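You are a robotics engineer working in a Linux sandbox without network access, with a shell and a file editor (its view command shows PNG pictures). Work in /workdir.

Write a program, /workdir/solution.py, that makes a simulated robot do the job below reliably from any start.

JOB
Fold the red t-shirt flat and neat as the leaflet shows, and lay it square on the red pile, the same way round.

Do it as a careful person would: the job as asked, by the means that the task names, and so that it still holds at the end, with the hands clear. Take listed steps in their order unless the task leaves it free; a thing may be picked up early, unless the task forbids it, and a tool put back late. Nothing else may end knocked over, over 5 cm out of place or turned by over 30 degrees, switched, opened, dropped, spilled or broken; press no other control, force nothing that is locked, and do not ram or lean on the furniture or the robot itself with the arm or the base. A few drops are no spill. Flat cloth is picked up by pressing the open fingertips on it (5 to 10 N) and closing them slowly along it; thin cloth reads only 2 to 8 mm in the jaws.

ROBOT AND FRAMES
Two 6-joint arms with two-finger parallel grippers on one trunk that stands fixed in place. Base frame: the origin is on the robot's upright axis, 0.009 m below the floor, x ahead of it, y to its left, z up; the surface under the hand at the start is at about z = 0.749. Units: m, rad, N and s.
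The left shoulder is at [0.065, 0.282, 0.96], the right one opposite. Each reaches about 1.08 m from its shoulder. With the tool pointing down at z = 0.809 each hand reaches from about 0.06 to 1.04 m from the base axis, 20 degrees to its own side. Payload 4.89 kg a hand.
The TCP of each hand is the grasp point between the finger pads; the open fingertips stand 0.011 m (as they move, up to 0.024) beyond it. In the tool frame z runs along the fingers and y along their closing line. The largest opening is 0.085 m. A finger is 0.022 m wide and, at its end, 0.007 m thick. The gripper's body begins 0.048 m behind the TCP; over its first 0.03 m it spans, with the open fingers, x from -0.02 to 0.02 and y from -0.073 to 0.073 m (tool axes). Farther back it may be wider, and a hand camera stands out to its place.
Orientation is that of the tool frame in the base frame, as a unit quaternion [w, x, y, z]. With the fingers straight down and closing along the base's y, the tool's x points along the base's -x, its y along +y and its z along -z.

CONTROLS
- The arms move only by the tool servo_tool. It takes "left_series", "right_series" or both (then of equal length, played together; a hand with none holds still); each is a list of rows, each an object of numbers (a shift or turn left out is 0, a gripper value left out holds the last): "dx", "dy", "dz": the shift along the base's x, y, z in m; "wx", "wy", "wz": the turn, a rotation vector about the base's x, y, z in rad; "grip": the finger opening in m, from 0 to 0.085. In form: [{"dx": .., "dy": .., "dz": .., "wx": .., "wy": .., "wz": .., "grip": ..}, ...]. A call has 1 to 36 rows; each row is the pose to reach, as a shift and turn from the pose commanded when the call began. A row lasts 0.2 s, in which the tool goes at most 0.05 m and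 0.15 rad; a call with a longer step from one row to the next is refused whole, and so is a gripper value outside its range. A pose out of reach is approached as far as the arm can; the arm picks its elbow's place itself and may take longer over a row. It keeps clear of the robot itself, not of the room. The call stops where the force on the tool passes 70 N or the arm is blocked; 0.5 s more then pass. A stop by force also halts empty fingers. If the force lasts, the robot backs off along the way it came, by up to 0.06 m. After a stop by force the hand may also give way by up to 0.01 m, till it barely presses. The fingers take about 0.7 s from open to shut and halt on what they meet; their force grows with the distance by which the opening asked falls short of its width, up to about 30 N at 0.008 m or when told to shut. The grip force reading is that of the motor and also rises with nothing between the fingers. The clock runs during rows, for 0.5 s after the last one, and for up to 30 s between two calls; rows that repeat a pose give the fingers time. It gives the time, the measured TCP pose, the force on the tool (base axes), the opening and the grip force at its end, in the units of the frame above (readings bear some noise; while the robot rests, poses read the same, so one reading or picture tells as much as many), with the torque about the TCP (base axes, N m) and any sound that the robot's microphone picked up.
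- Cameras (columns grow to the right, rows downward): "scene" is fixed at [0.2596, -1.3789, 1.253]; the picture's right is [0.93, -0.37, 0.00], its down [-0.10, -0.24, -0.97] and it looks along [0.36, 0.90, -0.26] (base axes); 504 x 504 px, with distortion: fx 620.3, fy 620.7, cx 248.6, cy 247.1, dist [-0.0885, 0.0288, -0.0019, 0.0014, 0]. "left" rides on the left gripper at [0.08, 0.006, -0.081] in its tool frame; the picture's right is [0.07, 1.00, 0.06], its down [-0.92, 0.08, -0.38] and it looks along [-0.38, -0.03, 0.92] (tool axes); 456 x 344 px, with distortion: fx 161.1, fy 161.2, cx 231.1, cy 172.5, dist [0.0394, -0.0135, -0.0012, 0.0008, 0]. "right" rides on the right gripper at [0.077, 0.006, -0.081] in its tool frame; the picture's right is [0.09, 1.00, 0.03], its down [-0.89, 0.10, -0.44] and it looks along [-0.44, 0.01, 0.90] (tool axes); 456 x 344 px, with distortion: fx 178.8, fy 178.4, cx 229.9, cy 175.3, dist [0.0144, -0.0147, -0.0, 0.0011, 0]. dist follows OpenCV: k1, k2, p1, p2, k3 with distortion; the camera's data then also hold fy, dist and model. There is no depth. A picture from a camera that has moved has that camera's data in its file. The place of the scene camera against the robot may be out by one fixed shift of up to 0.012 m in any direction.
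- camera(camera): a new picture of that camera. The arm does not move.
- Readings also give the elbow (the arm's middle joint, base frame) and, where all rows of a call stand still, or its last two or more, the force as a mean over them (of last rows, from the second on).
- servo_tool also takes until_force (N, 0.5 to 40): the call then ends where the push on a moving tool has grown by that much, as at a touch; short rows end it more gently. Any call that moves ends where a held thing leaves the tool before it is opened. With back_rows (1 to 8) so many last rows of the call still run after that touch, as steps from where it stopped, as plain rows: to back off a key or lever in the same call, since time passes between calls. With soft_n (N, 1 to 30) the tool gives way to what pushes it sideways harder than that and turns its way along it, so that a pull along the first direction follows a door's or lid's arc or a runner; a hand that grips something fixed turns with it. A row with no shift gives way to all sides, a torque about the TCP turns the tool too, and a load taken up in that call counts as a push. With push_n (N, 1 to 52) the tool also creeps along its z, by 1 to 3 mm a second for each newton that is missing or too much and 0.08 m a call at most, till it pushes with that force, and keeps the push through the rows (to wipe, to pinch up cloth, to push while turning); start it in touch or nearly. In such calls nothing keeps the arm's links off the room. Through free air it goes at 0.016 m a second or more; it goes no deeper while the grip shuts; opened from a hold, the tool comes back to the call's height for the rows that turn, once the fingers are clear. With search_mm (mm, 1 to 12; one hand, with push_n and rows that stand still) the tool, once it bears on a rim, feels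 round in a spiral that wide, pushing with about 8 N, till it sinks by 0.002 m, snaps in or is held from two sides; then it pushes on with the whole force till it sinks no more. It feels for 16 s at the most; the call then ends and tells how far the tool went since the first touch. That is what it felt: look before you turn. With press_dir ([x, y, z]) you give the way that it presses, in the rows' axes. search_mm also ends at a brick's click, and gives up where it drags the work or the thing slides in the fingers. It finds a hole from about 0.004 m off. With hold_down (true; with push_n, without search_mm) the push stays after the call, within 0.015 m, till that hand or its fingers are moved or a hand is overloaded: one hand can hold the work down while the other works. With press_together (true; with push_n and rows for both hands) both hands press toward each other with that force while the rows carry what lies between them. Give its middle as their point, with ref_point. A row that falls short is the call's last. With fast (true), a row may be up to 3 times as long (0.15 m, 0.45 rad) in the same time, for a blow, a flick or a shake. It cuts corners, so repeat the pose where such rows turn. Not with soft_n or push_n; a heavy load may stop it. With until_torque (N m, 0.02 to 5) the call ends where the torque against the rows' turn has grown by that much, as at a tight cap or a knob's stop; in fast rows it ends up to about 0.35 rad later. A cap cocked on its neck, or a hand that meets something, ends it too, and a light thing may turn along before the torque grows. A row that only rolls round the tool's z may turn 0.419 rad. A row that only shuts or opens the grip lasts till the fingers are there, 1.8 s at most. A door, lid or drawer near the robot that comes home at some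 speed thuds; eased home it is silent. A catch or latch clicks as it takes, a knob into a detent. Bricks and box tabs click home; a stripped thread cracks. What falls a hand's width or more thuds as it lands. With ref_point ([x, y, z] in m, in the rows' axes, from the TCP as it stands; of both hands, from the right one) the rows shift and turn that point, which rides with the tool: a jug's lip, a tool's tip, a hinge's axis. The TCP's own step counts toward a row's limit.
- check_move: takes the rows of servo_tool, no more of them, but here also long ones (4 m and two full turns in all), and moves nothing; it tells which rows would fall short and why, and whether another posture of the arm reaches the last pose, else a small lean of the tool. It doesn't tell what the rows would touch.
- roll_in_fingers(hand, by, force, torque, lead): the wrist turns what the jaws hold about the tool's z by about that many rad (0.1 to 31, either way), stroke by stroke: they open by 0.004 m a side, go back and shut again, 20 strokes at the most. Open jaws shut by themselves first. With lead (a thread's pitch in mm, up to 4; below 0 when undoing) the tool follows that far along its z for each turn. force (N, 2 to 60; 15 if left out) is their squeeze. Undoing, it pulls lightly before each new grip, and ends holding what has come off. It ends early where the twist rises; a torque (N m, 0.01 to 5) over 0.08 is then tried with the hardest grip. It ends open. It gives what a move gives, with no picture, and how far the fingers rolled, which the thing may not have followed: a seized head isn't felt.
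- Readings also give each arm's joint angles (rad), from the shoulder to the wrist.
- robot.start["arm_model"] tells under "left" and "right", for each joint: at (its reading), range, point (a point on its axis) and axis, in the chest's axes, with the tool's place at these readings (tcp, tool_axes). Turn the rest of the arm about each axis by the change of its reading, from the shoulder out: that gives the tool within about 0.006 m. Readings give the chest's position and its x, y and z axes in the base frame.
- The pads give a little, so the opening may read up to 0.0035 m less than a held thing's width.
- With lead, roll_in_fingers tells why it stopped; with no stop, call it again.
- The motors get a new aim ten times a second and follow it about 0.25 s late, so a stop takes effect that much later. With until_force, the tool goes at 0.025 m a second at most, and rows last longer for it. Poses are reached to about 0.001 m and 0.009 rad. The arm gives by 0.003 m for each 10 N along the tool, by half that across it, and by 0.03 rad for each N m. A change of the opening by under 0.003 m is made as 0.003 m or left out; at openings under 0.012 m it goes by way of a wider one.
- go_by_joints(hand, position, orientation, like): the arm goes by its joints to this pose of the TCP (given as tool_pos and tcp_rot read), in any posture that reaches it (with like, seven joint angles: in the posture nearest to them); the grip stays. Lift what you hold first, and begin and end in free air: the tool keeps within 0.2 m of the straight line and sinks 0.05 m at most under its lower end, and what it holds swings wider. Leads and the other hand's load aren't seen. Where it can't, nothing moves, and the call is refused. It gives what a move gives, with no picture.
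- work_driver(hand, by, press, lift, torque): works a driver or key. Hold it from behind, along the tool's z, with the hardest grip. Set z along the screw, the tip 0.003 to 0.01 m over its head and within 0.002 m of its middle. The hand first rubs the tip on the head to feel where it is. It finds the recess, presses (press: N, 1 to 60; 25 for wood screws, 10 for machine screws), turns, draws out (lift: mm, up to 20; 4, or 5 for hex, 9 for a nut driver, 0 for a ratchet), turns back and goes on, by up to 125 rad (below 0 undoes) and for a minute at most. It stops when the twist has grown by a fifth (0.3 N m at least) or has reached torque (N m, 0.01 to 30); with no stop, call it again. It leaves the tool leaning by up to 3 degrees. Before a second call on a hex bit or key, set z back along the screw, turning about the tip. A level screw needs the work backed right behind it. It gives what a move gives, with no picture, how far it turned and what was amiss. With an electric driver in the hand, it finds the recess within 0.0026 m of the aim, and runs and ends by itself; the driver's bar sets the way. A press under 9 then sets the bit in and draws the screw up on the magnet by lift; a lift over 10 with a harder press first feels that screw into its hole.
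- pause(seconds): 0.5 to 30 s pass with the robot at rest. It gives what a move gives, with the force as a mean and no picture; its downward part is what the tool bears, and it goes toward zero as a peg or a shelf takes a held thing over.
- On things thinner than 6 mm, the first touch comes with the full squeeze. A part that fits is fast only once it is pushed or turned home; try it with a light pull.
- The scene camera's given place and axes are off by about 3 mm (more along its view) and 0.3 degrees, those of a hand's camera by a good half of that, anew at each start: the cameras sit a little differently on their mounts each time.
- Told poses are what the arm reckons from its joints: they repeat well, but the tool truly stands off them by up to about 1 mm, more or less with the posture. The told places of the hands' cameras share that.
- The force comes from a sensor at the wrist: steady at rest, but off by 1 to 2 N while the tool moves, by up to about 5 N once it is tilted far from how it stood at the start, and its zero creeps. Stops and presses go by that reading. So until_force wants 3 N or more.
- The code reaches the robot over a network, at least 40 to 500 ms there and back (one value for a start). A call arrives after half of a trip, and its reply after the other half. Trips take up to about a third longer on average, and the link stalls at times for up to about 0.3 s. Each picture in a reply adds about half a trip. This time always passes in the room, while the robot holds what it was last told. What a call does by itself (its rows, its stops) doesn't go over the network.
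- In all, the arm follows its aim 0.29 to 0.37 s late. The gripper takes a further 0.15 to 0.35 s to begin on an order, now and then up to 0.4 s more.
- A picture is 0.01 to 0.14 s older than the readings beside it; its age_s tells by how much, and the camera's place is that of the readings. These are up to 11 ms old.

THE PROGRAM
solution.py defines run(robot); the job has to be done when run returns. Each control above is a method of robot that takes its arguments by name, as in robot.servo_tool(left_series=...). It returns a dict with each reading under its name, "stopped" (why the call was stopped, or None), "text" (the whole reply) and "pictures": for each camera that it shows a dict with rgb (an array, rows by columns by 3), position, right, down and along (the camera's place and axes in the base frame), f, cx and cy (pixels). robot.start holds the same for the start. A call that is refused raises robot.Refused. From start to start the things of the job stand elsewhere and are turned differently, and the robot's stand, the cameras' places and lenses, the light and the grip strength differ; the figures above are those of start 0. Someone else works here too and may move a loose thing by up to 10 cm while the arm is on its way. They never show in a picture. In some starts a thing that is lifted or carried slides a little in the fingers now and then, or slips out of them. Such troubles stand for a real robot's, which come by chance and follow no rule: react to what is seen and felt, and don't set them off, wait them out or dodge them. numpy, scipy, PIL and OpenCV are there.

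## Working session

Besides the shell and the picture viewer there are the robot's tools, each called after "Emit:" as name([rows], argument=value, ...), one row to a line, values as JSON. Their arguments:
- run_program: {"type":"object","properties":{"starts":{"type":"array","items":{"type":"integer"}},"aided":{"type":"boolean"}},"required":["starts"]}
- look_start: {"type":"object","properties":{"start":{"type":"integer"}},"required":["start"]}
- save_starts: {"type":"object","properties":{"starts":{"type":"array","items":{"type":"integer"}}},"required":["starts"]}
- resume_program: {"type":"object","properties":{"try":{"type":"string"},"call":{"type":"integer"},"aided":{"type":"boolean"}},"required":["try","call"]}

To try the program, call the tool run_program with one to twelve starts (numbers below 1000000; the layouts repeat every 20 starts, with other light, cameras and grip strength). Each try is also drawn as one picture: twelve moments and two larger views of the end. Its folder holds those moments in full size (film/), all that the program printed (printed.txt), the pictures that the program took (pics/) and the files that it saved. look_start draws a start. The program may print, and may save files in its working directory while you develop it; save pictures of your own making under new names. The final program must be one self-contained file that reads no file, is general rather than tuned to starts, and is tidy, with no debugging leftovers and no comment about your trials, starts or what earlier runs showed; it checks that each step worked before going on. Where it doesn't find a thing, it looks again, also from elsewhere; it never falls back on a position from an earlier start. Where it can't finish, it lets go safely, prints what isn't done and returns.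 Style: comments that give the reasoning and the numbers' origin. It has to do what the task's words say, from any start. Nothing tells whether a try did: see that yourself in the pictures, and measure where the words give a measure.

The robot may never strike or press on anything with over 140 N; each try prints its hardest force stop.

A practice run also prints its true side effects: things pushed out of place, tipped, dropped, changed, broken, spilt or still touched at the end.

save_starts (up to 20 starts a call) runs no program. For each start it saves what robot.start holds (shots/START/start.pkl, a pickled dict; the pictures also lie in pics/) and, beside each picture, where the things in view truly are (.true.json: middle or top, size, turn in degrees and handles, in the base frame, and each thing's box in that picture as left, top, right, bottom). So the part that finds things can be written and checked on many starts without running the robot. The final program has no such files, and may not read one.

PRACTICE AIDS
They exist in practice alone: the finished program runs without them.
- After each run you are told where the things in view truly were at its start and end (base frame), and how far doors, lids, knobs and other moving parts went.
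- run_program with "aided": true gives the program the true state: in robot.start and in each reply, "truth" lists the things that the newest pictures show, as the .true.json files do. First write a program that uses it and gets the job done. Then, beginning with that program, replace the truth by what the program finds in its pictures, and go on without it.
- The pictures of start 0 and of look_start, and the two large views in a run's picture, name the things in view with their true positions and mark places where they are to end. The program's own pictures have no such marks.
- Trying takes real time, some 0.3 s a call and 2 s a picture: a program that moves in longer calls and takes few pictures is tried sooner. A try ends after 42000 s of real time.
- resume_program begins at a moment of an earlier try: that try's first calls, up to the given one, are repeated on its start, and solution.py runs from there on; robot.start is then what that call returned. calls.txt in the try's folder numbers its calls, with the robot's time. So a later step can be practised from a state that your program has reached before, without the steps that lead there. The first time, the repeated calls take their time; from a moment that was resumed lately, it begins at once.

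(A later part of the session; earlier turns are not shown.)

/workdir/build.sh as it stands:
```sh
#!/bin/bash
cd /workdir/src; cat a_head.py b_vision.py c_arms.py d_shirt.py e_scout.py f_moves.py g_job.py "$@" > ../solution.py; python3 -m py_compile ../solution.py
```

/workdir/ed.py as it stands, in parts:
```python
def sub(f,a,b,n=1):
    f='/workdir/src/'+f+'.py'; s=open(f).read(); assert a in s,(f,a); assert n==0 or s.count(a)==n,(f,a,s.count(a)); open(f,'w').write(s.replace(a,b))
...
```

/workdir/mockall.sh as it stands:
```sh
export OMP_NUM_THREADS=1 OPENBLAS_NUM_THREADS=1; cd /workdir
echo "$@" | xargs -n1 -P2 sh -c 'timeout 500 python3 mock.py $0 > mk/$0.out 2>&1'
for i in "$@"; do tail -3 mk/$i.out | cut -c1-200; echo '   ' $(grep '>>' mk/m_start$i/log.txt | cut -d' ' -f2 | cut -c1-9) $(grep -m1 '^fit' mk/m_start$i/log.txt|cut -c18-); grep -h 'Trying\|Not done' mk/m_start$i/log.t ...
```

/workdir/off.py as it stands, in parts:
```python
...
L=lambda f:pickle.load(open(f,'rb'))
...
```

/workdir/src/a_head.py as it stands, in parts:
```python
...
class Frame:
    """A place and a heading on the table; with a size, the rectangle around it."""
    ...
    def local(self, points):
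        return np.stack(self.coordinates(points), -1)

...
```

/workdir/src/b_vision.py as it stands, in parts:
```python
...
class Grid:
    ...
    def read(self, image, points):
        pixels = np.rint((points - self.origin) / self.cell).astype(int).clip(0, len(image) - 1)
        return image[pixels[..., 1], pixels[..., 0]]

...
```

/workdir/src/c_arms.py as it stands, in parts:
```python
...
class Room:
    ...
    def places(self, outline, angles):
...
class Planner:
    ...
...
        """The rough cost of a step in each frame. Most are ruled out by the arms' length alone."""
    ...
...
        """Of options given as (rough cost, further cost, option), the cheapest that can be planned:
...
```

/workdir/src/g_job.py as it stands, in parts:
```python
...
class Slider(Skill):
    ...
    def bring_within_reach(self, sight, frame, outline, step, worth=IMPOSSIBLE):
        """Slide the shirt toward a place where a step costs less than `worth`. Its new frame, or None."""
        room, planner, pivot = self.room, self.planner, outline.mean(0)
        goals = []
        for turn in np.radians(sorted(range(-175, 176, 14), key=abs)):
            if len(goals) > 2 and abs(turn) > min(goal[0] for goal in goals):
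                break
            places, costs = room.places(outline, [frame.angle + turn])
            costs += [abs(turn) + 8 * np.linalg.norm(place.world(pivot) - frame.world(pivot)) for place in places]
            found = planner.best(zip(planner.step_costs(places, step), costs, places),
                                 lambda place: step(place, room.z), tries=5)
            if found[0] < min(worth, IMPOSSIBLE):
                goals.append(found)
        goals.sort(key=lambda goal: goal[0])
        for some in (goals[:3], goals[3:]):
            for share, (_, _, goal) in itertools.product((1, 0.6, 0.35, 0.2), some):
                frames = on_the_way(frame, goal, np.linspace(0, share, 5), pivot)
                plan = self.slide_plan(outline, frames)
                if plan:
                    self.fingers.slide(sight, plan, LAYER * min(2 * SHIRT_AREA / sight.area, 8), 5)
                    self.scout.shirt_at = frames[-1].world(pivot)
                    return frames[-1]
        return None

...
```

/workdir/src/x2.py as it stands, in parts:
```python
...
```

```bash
    def places(self, outline, angles):
        """Frames in which cloth of this outline stays on the table and off the other things, and
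        the cost of a narrow fit in each."""
        middle, rim = outline.mean(0), outline[::12]
        spots = self.spots(0.08)
        spots = spots[np.linalg.norm(spots, axis=1) < 1.05]
        frames = []
        for angle in angles:
            turn = Frame((0, 0), angle)
            rims = spots[:, None] + turn.world(rim - middle)
            roomy = (self.clear(rims).min(-1) > 0.015) & (self.table.outside(rims).max(-1) < OVERHANG)
            frames += [Frame(spot - turn.world(middle), angle) for spot in spots[roomy]]
        free = np.array([self.free(frame.world(rim)).min() for frame in frames])
        return np.array(frames), np.interp(free, (-OVERHANG, 0.015, 0.05), (12, 0.7, 0))
''')
sub('c_arms','''class Room:
''','''# Cloth slides on the table with a third of its load, so a third of the shirt could hang over
# the rim before it slips off. This much is a fifth.
OVERHANG = 0.1


class Room:
''')
sub('c_arms','''    def plan(self, tracks, pressed=(0,), turns=(0,), orders=None, held=False):''','''    def step_costs(self, frames, tracks_in, **options):
        """The rough cost of a step in each frame. Most are ruled out by the arms' length alone."""
        tracks = np.array([tracks_in(frame, self.room.z) for frame in frames])
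        costs = np.full(len(frames), 10 * IMPOSSIBLE)
        near = np.flatnonzero(self.at_arms_length(tracks)) if len(frames) else []
        for first in range(0, len(near), 60):
            costs[near[first:first + 60]] = self.rough_cost(tracks[near[first:first + 60]], **options)
        return costs

    def plan(self, tracks, pressed=(0,), turns=(0,), orders=None, held=False):''')
sub('c_arms','''    def gap(self, order, poses):''','''    def demand(self, tracks, **options):
        cost, plan = self.plan(tracks, **options)
        if cost > IMPOSSIBLE:
            raise Setback('the arms cannot reach for the next step')
        return plan

    def best(self, options, tracks_of, tries=25, **settings):
        """Of options given as (rough cost, further cost, option), the cheapest that can be planned:
        its whole cost, the plan and the option."""
        best = (IMPOSSIBLE, None, None)
        for count, (rough, further, option) in enumerate(sorted(options, key=lambda o: o[0] + o[1])):
            if rough + further >= best[0] or count > tries * (1 if best[1] else 20):
                break
            cost, plan = self.plan(tracks_of(option), **settings)
            if cost + further < best[0]:
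                best = (cost + further, plan, option)
        return best

    def gap(self, order, poses):''')
sub('c_arms','''            log('noway', self.pose, goals, self.clearance(best[1]), self.clearance(goals))
''','')
sub('e_scout','''        room.pile_height = self.feel(room.pile.world([(0, 0), (-0.04, 0)]), [0, 0.1], room.z + room.pile_height) - room.z
''','''        room.pile_height = self.feel_pile()
''')
sub('e_scout','''    def sight_pile(self):''','''    def feel_pile(self):
        room = self.room
        return self.feel(room.pile.world([(0, 0), (-0.04, 0)]), [0, 0.1], room.z + room.pile_height) - room.z

    def sight_pile(self):''')
sub('e_scout','''        """The whole shirt, from above and from either side, so that only its footprint counts."""''','''        """The whole shirt, from above and from either side, so that only its footprint counts;
        or None if it is not on the table."""''')
sub('e_scout','''            raise GiveUp('the shirt is not on the table')''','''            return None''')
sub('e_scout','''        if self.pile_has_moved(pictures):
            self.measure_pile()''','''        if self.pile_has_moved(pictures):
            with contextlib.suppress(Setback):      # the shirt may have fallen across it
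                self.measure_pile()''')
sub('e_scout','''        log('still', inside.mean().round(2), beside.sum() / max(beside.size, 1))
''','')
sub('d_shirt','TAPER = 0.028','TAPER = 0.025')
sub('d_shirt','return 0.0975 + TAPER','return 0.098 + TAPER')
EOF
cat > src/x2.py <<'EOF'

def _trace(name):
    cls = next(c for c in (Slider, Spreader, Folder, Stacker, Job) if name in vars(c)); f = getattr(cls, name)
    def g(self, *a, **k):
        log(f'>> {name} cpu={time.process_time():.0f}')
        r = f(self, *a, **k)
        if name == 'bring_within_reach' and r: log('slide', a[1].centre, np.degrees(a[1].angle).round(), r.centre, np.degrees(r.angle).round())
        return r
    setattr(cls, name, g)
for _n in ('shake_out','hang_from_one_hand','fetch','lay_by_hem','bring_within_reach','fold_side','fold_hem','put_on_pile','put_down','trail','take_off_pile','push_home'): _trace(_n)
_fit = Sight.fit
def _f(self, outline, *a):
    frame, misfit = _fit(self, outline, *a); log('fit', np.ptp(outline, axis=0), round(misfit, 3), frame.centre, round(np.degrees(frame.angle), 1)); return frame, misfit
Sight.fit = _f
_tp = Stacker.transfer_plan
def _t(self, sight):
    plan = _tp(self, sight); P = np.array(list(plan.values())); inw = P[::-1, :, :2] - P[:, :, :2]; inw /= np.linalg.norm(inw, axis=-1, keepdims=True)
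    log('toe', round(self.planner.plan(self.transfer_tracks(self.shirt.frame, self.room.z, sight))[0], 1), np.degrees(dot(P[..., 4:], inw)).round().astype(int).tolist()); return plan
Stacker.transfer_plan = _t
_sight = Scout.sight_shirt
def _s(self):
    r = self.hands.robot
    s = _sight(self)
    if s: pickle.dump((self.room.z, s.rim, s.pizza, r.truth), open(f'pk/{r.n:03d}.sight', 'wb')); log('sight', r.n, s.centre, round(s.area, 4))
    self.count = getattr(self, 'count', 0) + 1
    if time.time() - r.t0 > LIMIT or self.count > 26: raise GiveUp('time')
    return s
Scout.sight_shirt = _s
def print(*a): log('PRINT', *a); builtins.print(str(a[-1])[-70:])
LIMIT = 6000
_pd = Job.put_down
def _p(self):
    self.fails = getattr(self, 'fails', 0) + 1
    for h in (*HANDS, 'scene'): self.hands.robot.camera(camera=h)
    if self.fails == 6: raise GiveUp('fails')
    return _pd(self)
Job.put_down = _p
_mp = Scout.measure_pile
def _m(self):
    _mp(self); r = self.room; f = lambda F: (F.centre, F.angle)
    log('pile', self.hands.robot.n, r.pile.centre, round(np.degrees(r.pile.angle), 1), r.pile.size, round(r.pile_height, 4), [(t['centre'], t['yaw'] + 90) for t in self.hands.robot.all if t['name'].startswith('folded')])
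    if not os.path.exists('room.pkl'): pickle.dump(dict(z=r.z, table=f(r.table), leaflet=f(r.leaflet), pile=f(r.pile), pile_height=r.pile_height, heap=(self.shirt_at, 0)), open('room.pkl', 'wb'))
Scout.measure_pile = _m
_rest = Job.rest
def _r(job):
    if job.room.pile_height > 0.075:
        job.hands.robot.camera(camera='scene')
        mvs(job, job.room.pile.centre, job.room.z + job.room.pile_height - FOLDED_HEIGHT, 'end')
    return _rest(job)
Job.rest = _r
_run = run
def run(robot): _run(Spy(robot))
EOF
sed -i "s/'fit ((), F'/'^fit'/; s/cut -c16-/cut -c18-/" mockall.sh
./build.sh dev.py x2.py && ./mockall.sh 0 207 28 223; grep -h toe mk/m_start{0,207,28,223}/log.txt
```

```text
def sub(f,a,b,n=1):
    f='/workdir/src/'+f+'.py'; s=open(f).read(); assert a in s,(f,a); assert n==0 or s.count(a)==n,(f,a,s.count(a)); open(f,'w').write(s.replace(a,b))
def between(f,a,b,new):
    f='/workdir/src/'+f+'.py'; s=open(f).read(); i=s.index(a); j=s.index(b,i+1) if b else len(s); open(f,'w').write(s[:i]+new+s[j:])
room 0 sim 297 awake 102 cpu 184 on pile [-0.124 -0.102] [0.119 0.102]
    shake_out lay_by_he fold_side fold_side fold_hem bring_wit fold_hem put_on_pi bring_wit put_on_pi push_home push_home push_home 0.007 [0.622 0.007] 177.0
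room 207 sim 341 awake 110 cpu 93 on pile [-0.122 -0.101] [0.12  0.103]
    shake_out lay_by_he fold_side fold_side bring_wit fold_side fold_hem bring_wit fold_hem put_on_pi bring_wit put_on_pi push_home push_home 0.007 [ 0.814 -0.193] 245.4
room 28 sim 282 awake 96 cpu 59 on pile [-0.125 -0.105] [0.118 0.108]
    shake_out lay_by_he fold_side fold_side fold_hem bring_wit fold_hem put_on_pi push_home push_home push_home 0.009 [0.706 0.008] 180.5
room 223 sim 281 awake 97 cpu 63 on pile [-0.121 -0.106] [0.122 0.105]
    shake_out lay_by_he fold_side fold_side fold_hem bring_wit fold_hem put_on_pi push_home push_home push_home 0.007 [0.725 0.148] 195.9
toe 2.4 [[8, 23, 12, 23, 23, 23, 23, 23, 23, 23, 26], [8, 23, 23, 23, 23, 23, 26, 35, 26, 23, 23]]
toe 3.0 [[-8, 15, 15, 15, 15, 15, 15, 15, 15, 15, 10], [14, 21, 21, 21, 21, 33, 40, 28, 24, 21, 21]]
toe 2.5 [[8, 11, 11, 11, 23, 23, 23, 19, 23, 23, 23], [16, 31, 21, 31, 31, 31, 39, 44, 39, 31, 31]]
toe 3.1 [[0, 3, 5, 15, 15, 15, 15, 15, 15, 15, 15], [24, 31, 31, 31, 31, 31, 31, 43, 39, 31, 31]]
```

```bash
cd /workdir && python3 - <<'EOF'
exec(open('/workdir/ed.py').read())
sub('g_job','''            found = planner.best(zip(planner.step_costs(places, step), costs, places),''','''            places, costs = places[costs < worth], costs[costs < worth]
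            found = planner.best(zip(planner.step_costs(places, step), costs, places),''')
EOF
./build.sh dev.py x2.py && ./mockall.sh 0 2
```

```text
room 0 sim 297 awake 102 cpu 177 on pile [-0.124 -0.102] [0.119 0.102]
    shake_out lay_by_he fold_side fold_side fold_hem bring_wit fold_hem put_on_pi bring_wit put_on_pi push_home push_home push_home 0.007 [0.622 0.007] 177.0
room 2 sim 204 awake 75 cpu 54 on pile [-0.124 -0.102] [0.118 0.103]
    shake_out lay_by_he fold_side fold_side fold_hem put_on_pi 0.007 [0.543 0.007] 208.9
```

Emit:
run_program(starts=[400,401,402,406,410,411,412,413,415,416,417,419], aided=true)

```text
start 400: the program ran to its end; ended at 471 s after 167 calls; force stops 0; side effects: none; picture: runs/034_start400/film.png
truly, at the start (base frame, m): red t-shirt middle [0.692, 0.063, 0.772], its own corners (two of the hem, then the upper outer ends) [[0.622, 0.102, 0.744], [0.674, 0.038, 0.746], [0.66, -0.017, 0.743], [0.66, 0.163, 0.743]], the middle of its top edge [0.782, 0.015, 0.751], 18% lying open; folded red t-shirt middle [0.683, -0.454, 0.794], turned -109.0 degrees; folded red t-shirt middle [0.683, -0.46, 0.773], turned -108.0 degrees; folded red t-shirt middle [0.69, -0.453, 0.752], turned -111.0 degrees
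truly, at the end (base frame, m): red t-shirt middle [0.677, -0.439, 0.819], its own corners (two of the hem, then the upper outer ends) [[0.808, -0.443, 0.808], [0.743, -0.529, 0.825], [0.729, -0.44, 0.823], [0.711, -0.465, 0.81]], the middle of its top edge [0.792, -0.492, 0.81], 28% lying open; folded red t-shirt middle [0.694, -0.446, 0.794], turned -113.0 degrees; folded red t-shirt middle [0.693, -0.449, 0.773], turned -112.0 degrees
On the pile: the print is 1 mm off, the cloth juts out by 11 mm.
The shirt lies folded on the pile.

start 401: the program ran to its end; ended at 371 s after 157 calls; force stops 0; side effects: none; picture: runs/034_start401/film.png
truly, at the start (base frame, m): red t-shirt middle [0.685, -0.056, 0.767], its own corners (two of the hem, then the upper outer ends) [[0.608, -0.034, 0.738], [0.673, -0.084, 0.741], [0.671, -0.141, 0.738], [0.631, 0.035, 0.738]], the middle of its top edge [0.784, -0.082, 0.746], 18% lying open; folded red t-shirt middle [0.613, -0.433, 0.789], turned -81.0 degrees; folded red t-shirt middle [0.62, -0.434, 0.768], turned -80.0 degrees; folded red t-shirt middle [0.625, -0.427, 0.747], turned -83.0 degrees
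truly, at the end (base frame, m): red t-shirt middle [0.599, -0.437, 0.812], its own corners (two of the hem, then the upper outer ends) [[0.704, -0.39, 0.808], [0.707, -0.463, 0.808], [0.64, -0.399, 0.812], [0.648, -0.471, 0.82]], the middle of its top edge [0.719, -0.407, 0.802], 28% lying open; folded red t-shirt middle [0.613, -0.433, 0.789], turned -81.0 degrees; folded red t-shirt middle [0.62, -0.434, 0.768], turned -80.0 degrees; folded red t-shirt middle [0.625, -0.427, 0.747], turned -83.0 degrees
On the pile: the print is 3 mm off, the cloth juts out by 9 mm.
The shirt lies folded on the pile.

start 402: the program ran to its end; ended at 413 s after 164 calls; force stops 0; side effects: none; picture: runs/034_start402/film.png
truly, at the start (base frame, m): red t-shirt middle [0.557, 0.053, 0.769], its own corners (two of the hem, then the upper outer ends) [[0.477, 0.062, 0.741], [0.55, 0.023, 0.743], [0.557, -0.034, 0.74], [0.489, 0.133, 0.74]], the middle of its top edge [0.658, 0.042, 0.749], 18% lying open; shirt leaflet middle [0.795, -0.409, 0.872], turned -91.0 degrees; folded red t-shirt middle [0.499, -0.547, 0.791], turned -99.0 degrees; folded red t-shirt middle [0.501, -0.56, 0.77], turned -98.0 degrees
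truly, at the end (base frame, m): red t-shirt middle [0.493, -0.547, 0.816], its own corners (two of the hem, then the upper outer ends) [[0.608, -0.528, 0.822], [0.589, -0.624, 0.81], [0.501, -0.599, 0.815], [0.549, -0.516, 0.814]], the middle of its top edge [0.609, -0.579, 0.806], 26% lying open; folded red t-shirt middle [0.499, -0.547, 0.791], turned -99.0 degrees; folded red t-shirt middle [0.501, -0.56, 0.77], turned -98.0 degrees; folded red t-shirt middle [0.507, -0.556, 0.75], turned -100.0 degrees
a hand has missed some layers of the crease
a hand has missed some layers of the crease
On the pile: the print is 15 mm off, the cloth juts out by 4 mm.
The shirt lies folded on the pile.

start 406: the program ran to its end; ended at 571 s after 211 calls; force stops 0; side effects: none; picture: runs/034_start406/film.png
truly, at the start (base frame, m): red t-shirt middle [0.746, 0.104, 0.777], its own corners (two of the hem, then the upper outer ends) [[0.684, 0.157, 0.748], [0.723, 0.083, 0.751], [0.697, 0.032, 0.748], [0.735, 0.209, 0.748]], the middle of its top edge [0.824, 0.039, 0.756], 18% lying open; folded red t-shirt middle [0.658, -0.318, 0.798], turned -103.0 degrees; folded red t-shirt middle [0.659, -0.333, 0.778], turned -102.0 degrees; folded red t-shirt middle [0.665, -0.329, 0.757], turned -104.0 degrees
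truly, at the end (base frame, m): red t-shirt middle [0.652, -0.315, 0.822], its own corners (two of the hem, then the upper outer ends) [[0.773, -0.304, 0.819], [0.745, -0.403, 0.816], [0.688, -0.298, 0.816], [0.671, -0.325, 0.818]], the middle of its top edge [0.772, -0.344, 0.814], 27% lying open; folded red t-shirt middle [0.658, -0.318, 0.798], turned -103.0 degrees; folded red t-shirt middle [0.659, -0.333, 0.778], turned -102.0 degrees
On the pile: the print is 6 mm off, the cloth juts out by 6 mm.
The shirt lies folded on the pile.

start 410: the program ran to its end; ended at 341 s after 141 calls; force stops 0; side effects: none; picture: runs/034_start410/film.png
truly, at the start (base frame, m): red t-shirt middle [0.592, 0.119, 0.78], its own corners (two of the hem, then the upper outer ends) [[0.513, 0.138, 0.751], [0.581, 0.09, 0.754], [0.581, 0.033, 0.751], [0.535, 0.207, 0.751]], the middle of its top edge [0.691, 0.097, 0.759], 18% lying open; folded red t-shirt middle [0.51, -0.225, 0.802], turned -121.0 degrees; folded red t-shirt middle [0.508, -0.229, 0.781], turned -120.0 degrees; folded red t-shirt middle [0.516, -0.226, 0.76], turned -122.0 degrees; shirt leaflet middle [0.82, -0.272, 0.883], turned -92.0 degrees
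truly, at the end (base frame, m): red t-shirt middle [0.504, -0.218, 0.825], its own corners (two of the hem, then the upper outer ends) [[0.625, -0.25, 0.817], [0.579, -0.326, 0.824], [0.55, -0.211, 0.822], [0.547, -0.248, 0.818]], the middle of its top edge [0.6, -0.289, 0.819], 27% lying open; folded red t-shirt middle [0.51, -0.225, 0.802], turned -121.0 degrees; folded red t-shirt middle [0.508, -0.229, 0.781], turned -120.0 degrees
On the pile: the print is 8 mm off, the cloth juts out by 3 mm.
The shirt lies folded on the pile.

start 411: the program ran to its end; ended at 349 s after 127 calls; force stops 0; side effects: none; picture: runs/034_start411/film.png
truly, at the start (base frame, m): red t-shirt middle [0.634, -0.037, 0.769], its own corners (two of the hem, then the upper outer ends) [[0.561, -0.002, 0.74], [0.617, -0.063, 0.743], [0.606, -0.119, 0.74], [0.596, 0.061, 0.74]], the middle of its top edge [0.727, -0.08, 0.748], 18% lying open; folded red t-shirt middle [0.567, -0.519, 0.791], turned -79.0 degrees; shirt leaflet middle [0.871, -0.454, 0.872], turned -91.0 degrees; folded red t-shirt middle [0.573, -0.519, 0.77], turned -78.0 degrees; folded red t-shirt middle [0.578, -0.512, 0.749], turned -80.0 degrees
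truly, at the end (base frame, m): red t-shirt middle [0.562, -0.52, 0.816], its own corners (two of the hem, then the upper outer ends) [[0.67, -0.437, 0.809], [0.674, -0.549, 0.81], [0.607, -0.547, 0.814], [0.595, -0.476, 0.813]], the middle of its top edge [0.68, -0.511, 0.804], 26% lying open; folded red t-shirt middle [0.567, -0.519, 0.791], turned -79.0 degrees; folded red t-shirt middle [0.573, -0.519, 0.77], turned -78.0 degrees; folded red t-shirt middle [0.578, -0.512, 0.749], turned -80.0 degrees
On the pile: the print is 14 mm off, the cloth juts out by 3 mm.
The shirt lies folded on the pile.

start 412: the program ran to its end; ended at 349 s after 127 calls; force stops 0; side effects: none; picture: runs/034_start412/film.png
truly, at the start (base frame, m): red t-shirt middle [0.638, -0.065, 0.776], its own corners (two of the hem, then the upper outer ends) [[0.559, -0.046, 0.748], [0.627, -0.093, 0.75], [0.627, -0.15, 0.747], [0.58, 0.023, 0.747]], the middle of its top edge [0.737, -0.087, 0.756], 18% lying open; shirt leaflet middle [0.797, -0.592, 0.879], turned -89.0 degrees; folded red t-shirt middle [0.46, -0.551, 0.798], turned -99.0 degrees; folded red t-shirt middle [0.461, -0.559, 0.777], turned -98.0 degrees; folded red t-shirt middle [0.467, -0.556, 0.756], turned -100.0 degrees
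truly, at the end (base frame, m): red t-shirt middle [0.45, -0.552, 0.823], its own corners (two of the hem, then the upper outer ends) [[0.566, -0.513, 0.824], [0.543, -0.615, 0.82], [0.467, -0.554, 0.816], [0.5, -0.588, 0.83]], the middle of its top edge [0.567, -0.572, 0.811], 27% lying open; folded red t-shirt middle [0.46, -0.551, 0.798], turned -99.0 degrees; folded red t-shirt middle [0.461, -0.559, 0.777], turned -98.0 degrees; folded red t-shirt middle [0.467, -0.556, 0.756], turned -100.0 degrees
On the pile: the print is 7 mm off, the cloth juts out by 5 mm.
The shirt lies folded on the pile.

start 413: the program ran to its end; ended at 335 s after 128 calls; force stops 0; side effects: none; picture: runs/034_start413/film.png
truly, at the start (base frame, m): red t-shirt middle [0.534, -0.02, 0.771], its own corners (two of the hem, then the upper outer ends) [[0.467, 0.025, 0.743], [0.514, -0.043, 0.745], [0.495, -0.097, 0.742], [0.511, 0.082, 0.742]], the middle of its top edge [0.62, -0.075, 0.751], 17% lying open; shirt leaflet middle [0.835, -0.474, 0.874], turned -92.0 degrees; folded red t-shirt middle [0.45, -0.499, 0.793], turned -93.0 degrees; folded red t-shirt middle [0.454, -0.505, 0.772], turned -92.0 degrees; folded red t-shirt middle [0.458, -0.501, 0.751], turned -95.0 degrees
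truly, at the end (base frame, m): red t-shirt middle [0.427, -0.497, 0.818], its own corners (two of the hem, then the upper outer ends) [[0.544, -0.458, 0.812], [0.538, -0.548, 0.813], [0.455, -0.547, 0.826], [0.455, -0.461, 0.817]], the middle of its top edge [0.546, -0.512, 0.808], 26% lying open; folded red t-shirt middle [0.45, -0.499, 0.793], turned -93.0 degrees; folded red t-shirt middle [0.454, -0.505, 0.772], turned -92.0 degrees; folded red t-shirt middle [0.458, -0.501, 0.751], turned -95.0 degrees
On the pile: the print is 16 mm off, the cloth juts out by 16 mm.
The shirt lies folded on the pile.

start 415: the program ran to its end; ended at 813 s after 307 calls; force stops 0; side effects: none; picture: runs/034_start415/film.png
truly, at the start (base frame, m): red t-shirt middle [0.924, 0.008, 0.778], its own corners (two of the hem, then the upper outer ends) [[0.878, 0.074, 0.75], [0.897, -0.006, 0.753], [0.86, -0.049, 0.749], [0.939, 0.112, 0.749]], the middle of its top edge [0.984, -0.075, 0.758], 18% lying open; folded red t-shirt middle [0.505, -0.241, 0.8], turned -156.0 degrees; folded red t-shirt middle [0.498, -0.248, 0.779], turned -155.0 degrees; folded red t-shirt middle [0.507, -0.249, 0.759], turned -157.0 degrees; shirt leaflet middle [0.793, -0.383, 0.881], turned -140.0 degrees
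truly, at the end (base frame, m): red t-shirt middle [0.77, 0.071, 0.753], its own corners (two of the hem, then the upper outer ends) [[0.652, 0.223, 0.65], [0.909, 0.316, 0.758], [0.904, -0.035, 0.749], [0.713, -0.08, 0.762]], the middle of its top edge [0.725, -0.143, 0.75], 67% lying open; folded red t-shirt middle [0.505, -0.241, 0.8], turned -156.0 degrees; folded red t-shirt middle [0.498, -0.248, 0.779], turned -155.0 degrees; folded red t-shirt middle [0.507, -0.249, 0.759], turned -157.0 degrees
an edge of the shirt is not where it should be
an edge of the shirt is not where it should be
Not done: folding the shirt and laying it on the pile (time).

start 416: the program ran to its end; ended at 327 s after 129 calls; force stops 0; side effects: none; picture: runs/034_start416/film.png
truly, at the start (base frame, m): red t-shirt middle [0.644, -0.017, 0.773], its own corners (two of the hem, then the upper outer ends) [[0.564, -0.006, 0.745], [0.636, -0.047, 0.748], [0.641, -0.104, 0.744], [0.579, 0.065, 0.744]], the middle of its top edge [0.745, -0.031, 0.753], 18% lying open; folded red t-shirt middle [0.599, -0.505, 0.795], turned -74.0 degrees; folded red t-shirt middle [0.606, -0.505, 0.774], turned -73.0 degrees; folded red t-shirt middle [0.61, -0.497, 0.754], turned -75.0 degrees
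truly, at the end (base frame, m): red t-shirt middle [0.595, -0.505, 0.819], its own corners (two of the hem, then the upper outer ends) [[0.683, -0.432, 0.816], [0.7, -0.514, 0.815], [0.618, -0.526, 0.82], [0.63, -0.479, 0.81]], the middle of its top edge [0.712, -0.464, 0.803], 28% lying open; folded red t-shirt middle [0.599, -0.505, 0.795], turned -74.0 degrees; folded red t-shirt middle [0.606, -0.505, 0.774], turned -73.0 degrees; folded red t-shirt middle [0.61, -0.497, 0.754], turned -75.0 degrees
On the pile: the print is 22 mm off, the cloth juts out by 8 mm.
The shirt lies folded on the pile.

start 417: the program ran to its end; ended at 329 s after 127 calls; force stops 0; side effects: none; picture: runs/034_start417/film.png
truly, at the start (base frame, m): red t-shirt middle [0.586, 0.015, 0.776], its own corners (two of the hem, then the upper outer ends) [[0.511, 0.046, 0.748], [0.57, -0.011, 0.751], [0.562, -0.068, 0.747], [0.543, 0.111, 0.747]], the middle of its top edge [0.68, -0.023, 0.756], 18% lying open; folded red t-shirt middle [0.582, -0.443, 0.798], turned -100.0 degrees; folded red t-shirt middle [0.584, -0.458, 0.777], turned -99.0 degrees; folded red t-shirt middle [0.59, -0.452, 0.757], turned -102.0 degrees
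truly, at the end (base frame, m): red t-shirt middle [0.567, -0.444, 0.823], its own corners (two of the hem, then the upper outer ends) [[0.706, -0.411, 0.813], [0.642, -0.519, 0.817], [0.529, -0.465, 0.824], [0.615, -0.47, 0.821]], the middle of its top edge [0.691, -0.461, 0.81], 28% lying open; folded red t-shirt middle [0.582, -0.443, 0.798], turned -100.0 degrees; folded red t-shirt middle [0.584, -0.458, 0.777], turned -99.0 degrees; folded red t-shirt middle [0.59, -0.452, 0.757], turned -102.0 degrees
On the pile: the print is 5 mm off, the cloth juts out by 11 mm.
The shirt lies folded on the pile.

start 419: the program ran to its end; ended at 977 s after 390 calls; force stops 0; side effects: none; picture: runs/034_start419/film.png
truly, at the start (base frame, m): red t-shirt middle [0.982, 0.033, 0.779], its own corners (two of the hem, then the upper outer ends) [[0.923, 0.088, 0.751], [0.959, 0.013, 0.754], [0.932, -0.037, 0.751], [0.975, 0.138, 0.751]], the middle of its top edge [1.058, -0.035, 0.759], 18% lying open; folded red t-shirt middle [0.893, -0.518, 0.801], turned -76.0 degrees; folded red t-shirt middle [0.899, -0.523, 0.78], turned -75.0 degrees; folded red t-shirt middle [0.903, -0.513, 0.76], turned -78.0 degrees
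truly, at the end (base frame, m): red t-shirt middle [0.983, 0.002, 0.757], its own corners (two of the hem, then the upper outer ends) [[0.739, -0.132, 0.751], [0.782, 0.19, 0.762], [1.14, 0.226, 0.762], [1.081, -0.253, 0.765]], the middle of its top edge [1.041, -0.001, 0.751], 71% lying open
no clear way for the hands
no clear way for the hands
Not done: folding the shirt and laying it on the pile (time).
```

```bash
cd /workdir; cat ends.py edges.py | cut -c1-260; python3 edges.py 'runs/034*/end.mvs' 2>&1 | cut -c1-200 | tail -24; grep -h '^toe' runs/034*/log.txt | cut -c1-150
```

```text
"""ends.py 'glob of .mvs' : colour + height in the true pile frame"""
import sys; A=sys.argv[1:]; sys.argv=sys.argv[:1]; __name__='x'
exec(open('/workdir/mvs.py').read())
ims=[]
for g in A:
  for f in sorted(glob.glob(g)):
    T=L(f)[3]; p=max((t for t in T if t['name'].startswith('folded')),key=lambda t:t['centre'][2]); fr=Frame(p['centre'][:2],np.radians(p['yaw']+90))
    ims.append(render(f,fr)); t=[t for t in T if t['name']=='red t-shirt'][0]; print('    own',(fr.local(np.array(t['own_corners']+[t['neck']]))*1000).round().astype(int).tolist(),'ztop err',round(1000*(L(f)[2]-p['foot_top_z'][1])))
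tools.save('v/a.png',tools.grid(ims,min(len(ims),6)))
"""views from above the side edges, in the true pile frame"""
exec(open('/workdir/off.py').read())
rows=[]
for f in sorted(sum((glob.glob(g) for g in sys.argv[1:]),[])):
    pics,c,z,T=L(f); P=[t for t in T if t['name'].startswith('folded')]
    r=find_pile(pics[0],z+.02,c); P=max(P,key=lambda t:t['centre'][2]) if P else None
    F=Frame(P['centre'][:2],np.radians(P['yaw']+90)) if P else r[0]
    g=np.arange(.16,-.16,-.001); q=F.world(lattice(g,g)); halves=[]
    for side in (1,-1):
        p=max(pics,key=lambda p:side*F.local(np.array(p['position']))[1]); u,v,_=project(p,np.dstack([q,np.full(q.shape[:2],z+.012)]))
        im=cv2.remap(p['rgb'],u.astype('f4'),v.astype('f4'),cv2.INTER_CUBIC); halves.append(im[:,:160] if side>0 else im[:,160:])
    im=np.hstack(halves).copy(); cv2.rectangle(im,(160-107,160-122),(160+107,160+122),(255,255,255)); cv2.putText(im,f[5:-4].replace('_start','/'),(3,14),0,.5,(255,255,0)); rows.append(im)
tools.save('v/a.png',tools.grid(rows,5))
toe 1.7 [[0, 15, 15, 15, 15, 15, 15, 15, 15, 15, 11], [3, 19, 30, 19, 19, 19, 23, 28, 23, 19, 19]]
toe 2.4 [[8, 23, 11, 23, 23, 23, 23, 23, 23, 23, 23], [19, 34, 31, 40, 34, 34, 34, 40, 34, 34, 34]]
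toe 4.7 [[8, 23, 23, 23, 23, 23, 23, 23, 23, 23, 21], [32, 35, 44, 43, 47, 47, 49, 51, 52, 45, 47]]
toe 5.1 [[8, 23, 23, 23, 23, 23, 23, 23, 23, 23, 21], [32, 35, 50, 50, 47, 47, 49, 51, 52, 38, 47]]
toe 5.2 [[0, 15, 15, 15, 15, 15, 15, 15, 15, 15, 21], [32, 36, 51, 51, 47, 47, 49, 51, 58, 47, 47]]
toe 1.4 [[0, 15, 15, 15, 15, 15, 15, 15, 15, 15, 15], [8, 23, 23, 23, 23, 23, 35, 30, 27, 23, 23]]
toe 1.1 [[8, 23, 23, 23, 23, 23, 23, 23, 23, 9, 1], [8, 23, 23, 23, 23, 23, 23, 16, 23, 23, 23]]
toe 4.6 [[0, 15, 15, 15, 15, 15, 15, 15, 15, 15, 15], [27, 42, 42, 42, 42, 42, 42, 54, 42, 42, 40]]
toe 4.4 [[0, 15, 15, 15, 15, 15, 15, 15, 15, 13, 11], [32, 47, 52, 53, 47, 47, 47, 58, 50, 47, 49]]
toe 2.8 [[0, 15, 15, 15, 15, 15, 15, 15, 15, 15, 14], [17, 33, 42, 43, 33, 33, 33, 39, 33, 33, 34]]
toe 4.9 [[0, 15, 15, 15, 15, 15, 15, 15, 15, 15, 15], [28, 43, 54, 54, 43, 43, 43, 48, 43, 52, 57]]
toe 1.8 [[0, 15, 15, 15, 15, 15, 15, 15, 15, 15, 25], [14, 29, 39, 29, 29, 29, 27, 38, 34, 29, 29]]
```

View /workdir/v/a.png

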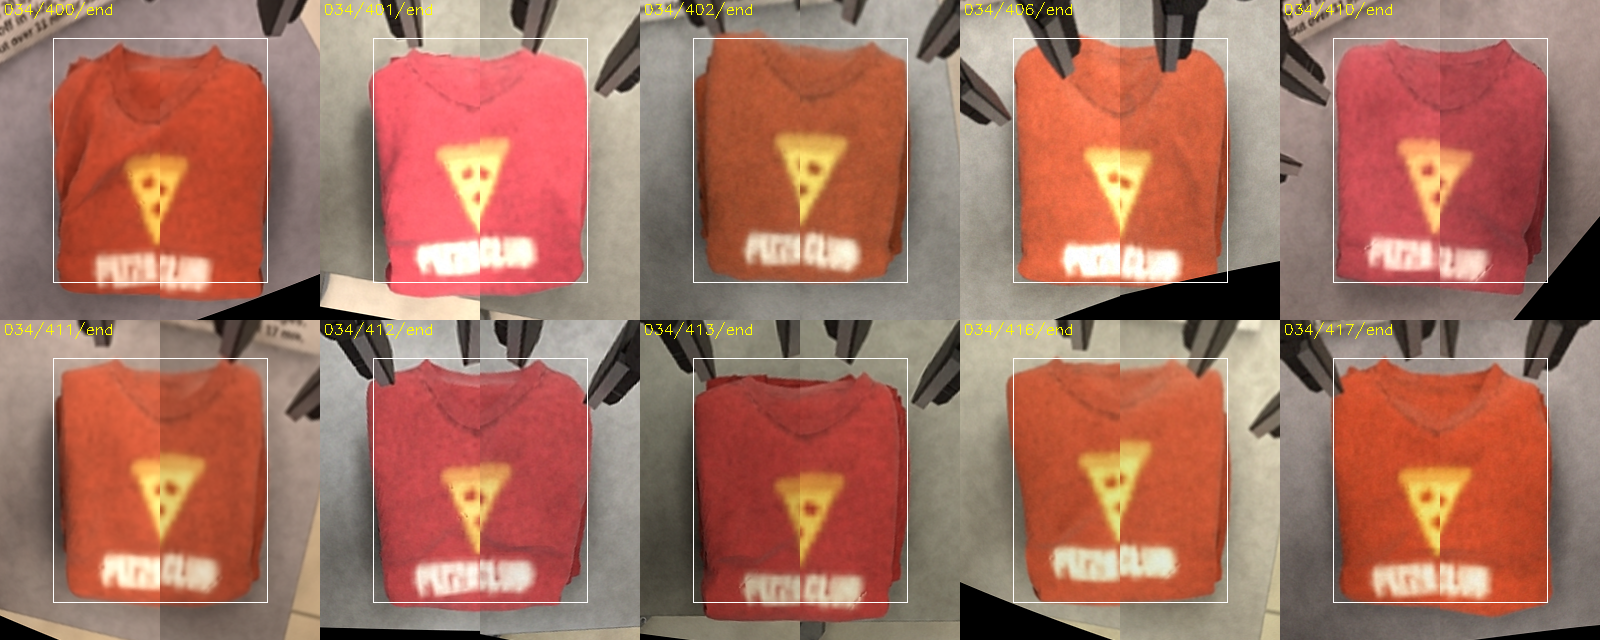

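```bash
cd /workdir && cat > endnum.py <<'EOF'
exec(open('/workdir/off.py').read())
import re
for f in sorted(sum((glob.glob(g) for g in sys.argv[1:]),[])):
    pics,c,z,T=L(f); P=[t for t in T if t['name'].startswith('folded')]
    if not P: continue
    P=max(P,key=lambda t:t['centre'][2]); F=Frame(P['centre'][:2],np.radians(P['yaw']+90)); t=[t for t in T if t['name']=='red t-shirt'][0]
    mm=lambda v:str(np.rint(np.array(v)*1000).astype(int).tolist()).replace(' ','')
    lg=open(f[:-7]+'log.txt').read(); w=re.findall(r'w(0\.\d+)',[l for l in lg.split('\n') if '] put_on_pile' in l][-1])
    print(f[5:-8].replace('_start','/'),'est',mm(F.local(c)),'mid',mm(F.local(np.array(t['centre']))),'neck',mm(F.local(np.array(t['neck']))),'hem',mm(F.local(np.array(t['own_corners'][:2]))),'top',mm(t['top_z']-P['foot_top_z'][1]),w)
print(t); print(P)
EOF
python3 endnum.py 'runs/02[578]*/end.mvs' 'runs/034*/end.mvs' | cut -c1-600; python3 ends.py 'runs/034*/end.mvs' | grep -v own | cut -c1-200
```

```text
025/203 est [-2,-1] mid [-17,-2] neck [108,8] hem [[93,30],[106,-101]] top 37 ['0.0064', '0.0064']
025/205 est [-3,-2] mid [-14,0] neck [107,0] hem [[112,44],[92,-98]] top 40 ['0.0066', '0.007']
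027/300 est [1,-1] mid [-3,1] neck [120,-3] hem [[103,35],[92,-64]] top 35 ['0.0053', '0.0059']
027/304 est [-1,-1] mid [-12,3] neck [119,-6] hem [[79,27],[90,-53]] top 39 ['0.0064', '0.0064']
027/305 est [0,-2] mid [-5,-1] neck [118,-11] hem [[103,35],[104,-68]] top 38 ['0.0053', '0.0064']
027/309 est [-1,-2] mid [-7,-2] neck [114,-2] hem [[110,30],[109,-79]] top 32 ['0.0072', '0.0072']
027/314 est [2,-1] mid [-14,-1] neck [110,-8] hem [[96,39],[70,-64]] top 41 ['0.0068', '0.0072']
028/207 est [0,138] mid [-7,-11] neck [119,-18] hem [[110,40],[63,-143]] top 37 ['0.0065', '0.0065']
028/223 est [-1,-7] mid [-6,-7] neck [117,11] hem [[89,34],[93,-81]] top 36 ['0.0067', '0.0065']
028/28 est [1,5] mid [-5,0] neck [116,0] hem [[116,60],[107,-59]] top 37 ['0.0065', '0.0065']
028/38 est [-7,-3] mid [-13,-3] neck [117,-11] hem [[90,27],[79,-73]] top 37 ['0.0059', '0.0069']
028/7 est [-5,0] mid [-15,-2] neck [119,-13] hem [[86,21],[80,-82]] top 37 ['0.0073', '0.0064']
034/400 est [-12,0] mid [-18,0] neck [108,-4] hem [[104,47],[78,-57]] top 41 ['0.0076', '0.0076']
034/401 est [-4,-1] mid [-14,-2] neck [109,9] hem [[97,28],[88,-44]] top 31 ['0.0067', '0.0073']
034/402 est [2,0] mid [-6,-1] neck [114,-14] hem [[105,36],[101,-62]] top 36 ['0.0044', '0.0065']
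034/406 est [-1,0] mid [-7,2] neck [117,0] hem [[109,40],[104,-63]] top 35 ['0.0059', '0.0059']
034/410 est [0,0] mid [-9,3] neck [110,-9] hem [[111,38],[111,-51]] top 34 ['0.0071', '0.0071']
034/411 est [-2,2] mid [-5,0] neck [112,-14] hem [[117,61],[99,-50]] top 38 ['0.0059', '0.0059']
034/412 est [0,3] mid [-10,-3] neck [109,-4] hem [[99,54],[92,-50]] top 37 ['0.0064', '0.0053']
034/413 est [-3,1] mid [-23,1] neck [97,-8] hem [[92,46],[90,-44]] top 36 ['0.0077', '0.0067']
034/416 est [0,-3] mid [-4,1] neck [120,8] hem [[101,47],[95,-36]] top 36 ['0.0053', '0.0059']
034/417 est [-1,-3] mid [-15,-4] neck [110,1] hem [[117,53],[72,-64]] top 36 ['0.0064', '0.0061']
{'name': 'red t-shirt', 'centre': [0.567, -0.444, 0.823], 'corners': [[0.449, -0.528, 0.83], [0.658, -0.556, 0.82], [0.711, -0.372, 0.82], [0.49, -0.329, 0.831]], 'top_z': 0.845, 'own_corners': [[0.706, -0.411, 0.813], [0.642, -0.519, 0.817], [0.529, -0.465, 0.824], [0.615, -0.47, 0.821]], 'lies_open': 0.28, 'neck': [0.691, -0.461, 0.81]}
{'name': 'folded red t-shirt', 'centre': [0.582, -0.443, 0.798], 'size': [0.215, 0.244, 0.021], 'yaw': -100.0, 'tilt': 0, 'foot_top_z': [0.788, 0.809]}
runs/034_start400/end.mvs height pct 5/50/90/99 [21. 31. 40. 45.] 44 [[-120, -102], [98, -88], [103, 83], [-116, 102]]
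runs/034_start401/end.mvs height pct 5/50/90/99 [13. 25. 30. 33.] 32 [[-116, 93], [-109, -101], [99, -102], [90, 109]]
runs/034_start402/end.mvs height pct 5/50/90/99 [21. 28. 33. 34.] 37 [[-110, -87], [99, -106], [115, 87], [-110, 87]]
runs/034_start406/end.mvs height pct 5/50/90/99 [16. 30. 34. 39.] 38 [[-108, -99], [106, -89], [110, 92], [-110, 99]]
runs/034_start410/end.mvs height pct 5/50/90/99 [15. 27. 31. 36.] 37 [[-120, -85], [86, -106], [107, 95], [-111, 104]]
runs/034_start411/end.mvs height pct 5/50/90/99 [13. 27. 33. 36.] 38 [[-110, 86], [-108, -92], [108, -98], [107, 98]]
runs/034_start412/end.mvs height pct 5/50/90/99 [22. 30. 34. 37.] 38 [[-111, -85], [100, -97], [96, 107], [-114, 89]]
runs/034_start413/end.mvs height pct 5/50/90/99 [21. 28. 34. 42.] 36 [[-122, 95], [-127, -89], [93, -89], [84, 103]]
runs/034_start416/end.mvs height pct 5/50/90/99 [18. 25. 33. 37.] 38 [[-111, 83], [-111, -94], [115, -94], [101, 116]]
runs/034_start417/end.mvs height pct 5/50/90/99 [12. 28. 33. 36.] 38 [[-116, -107], [94, -98], [115, 92], [-110, 96]]
```

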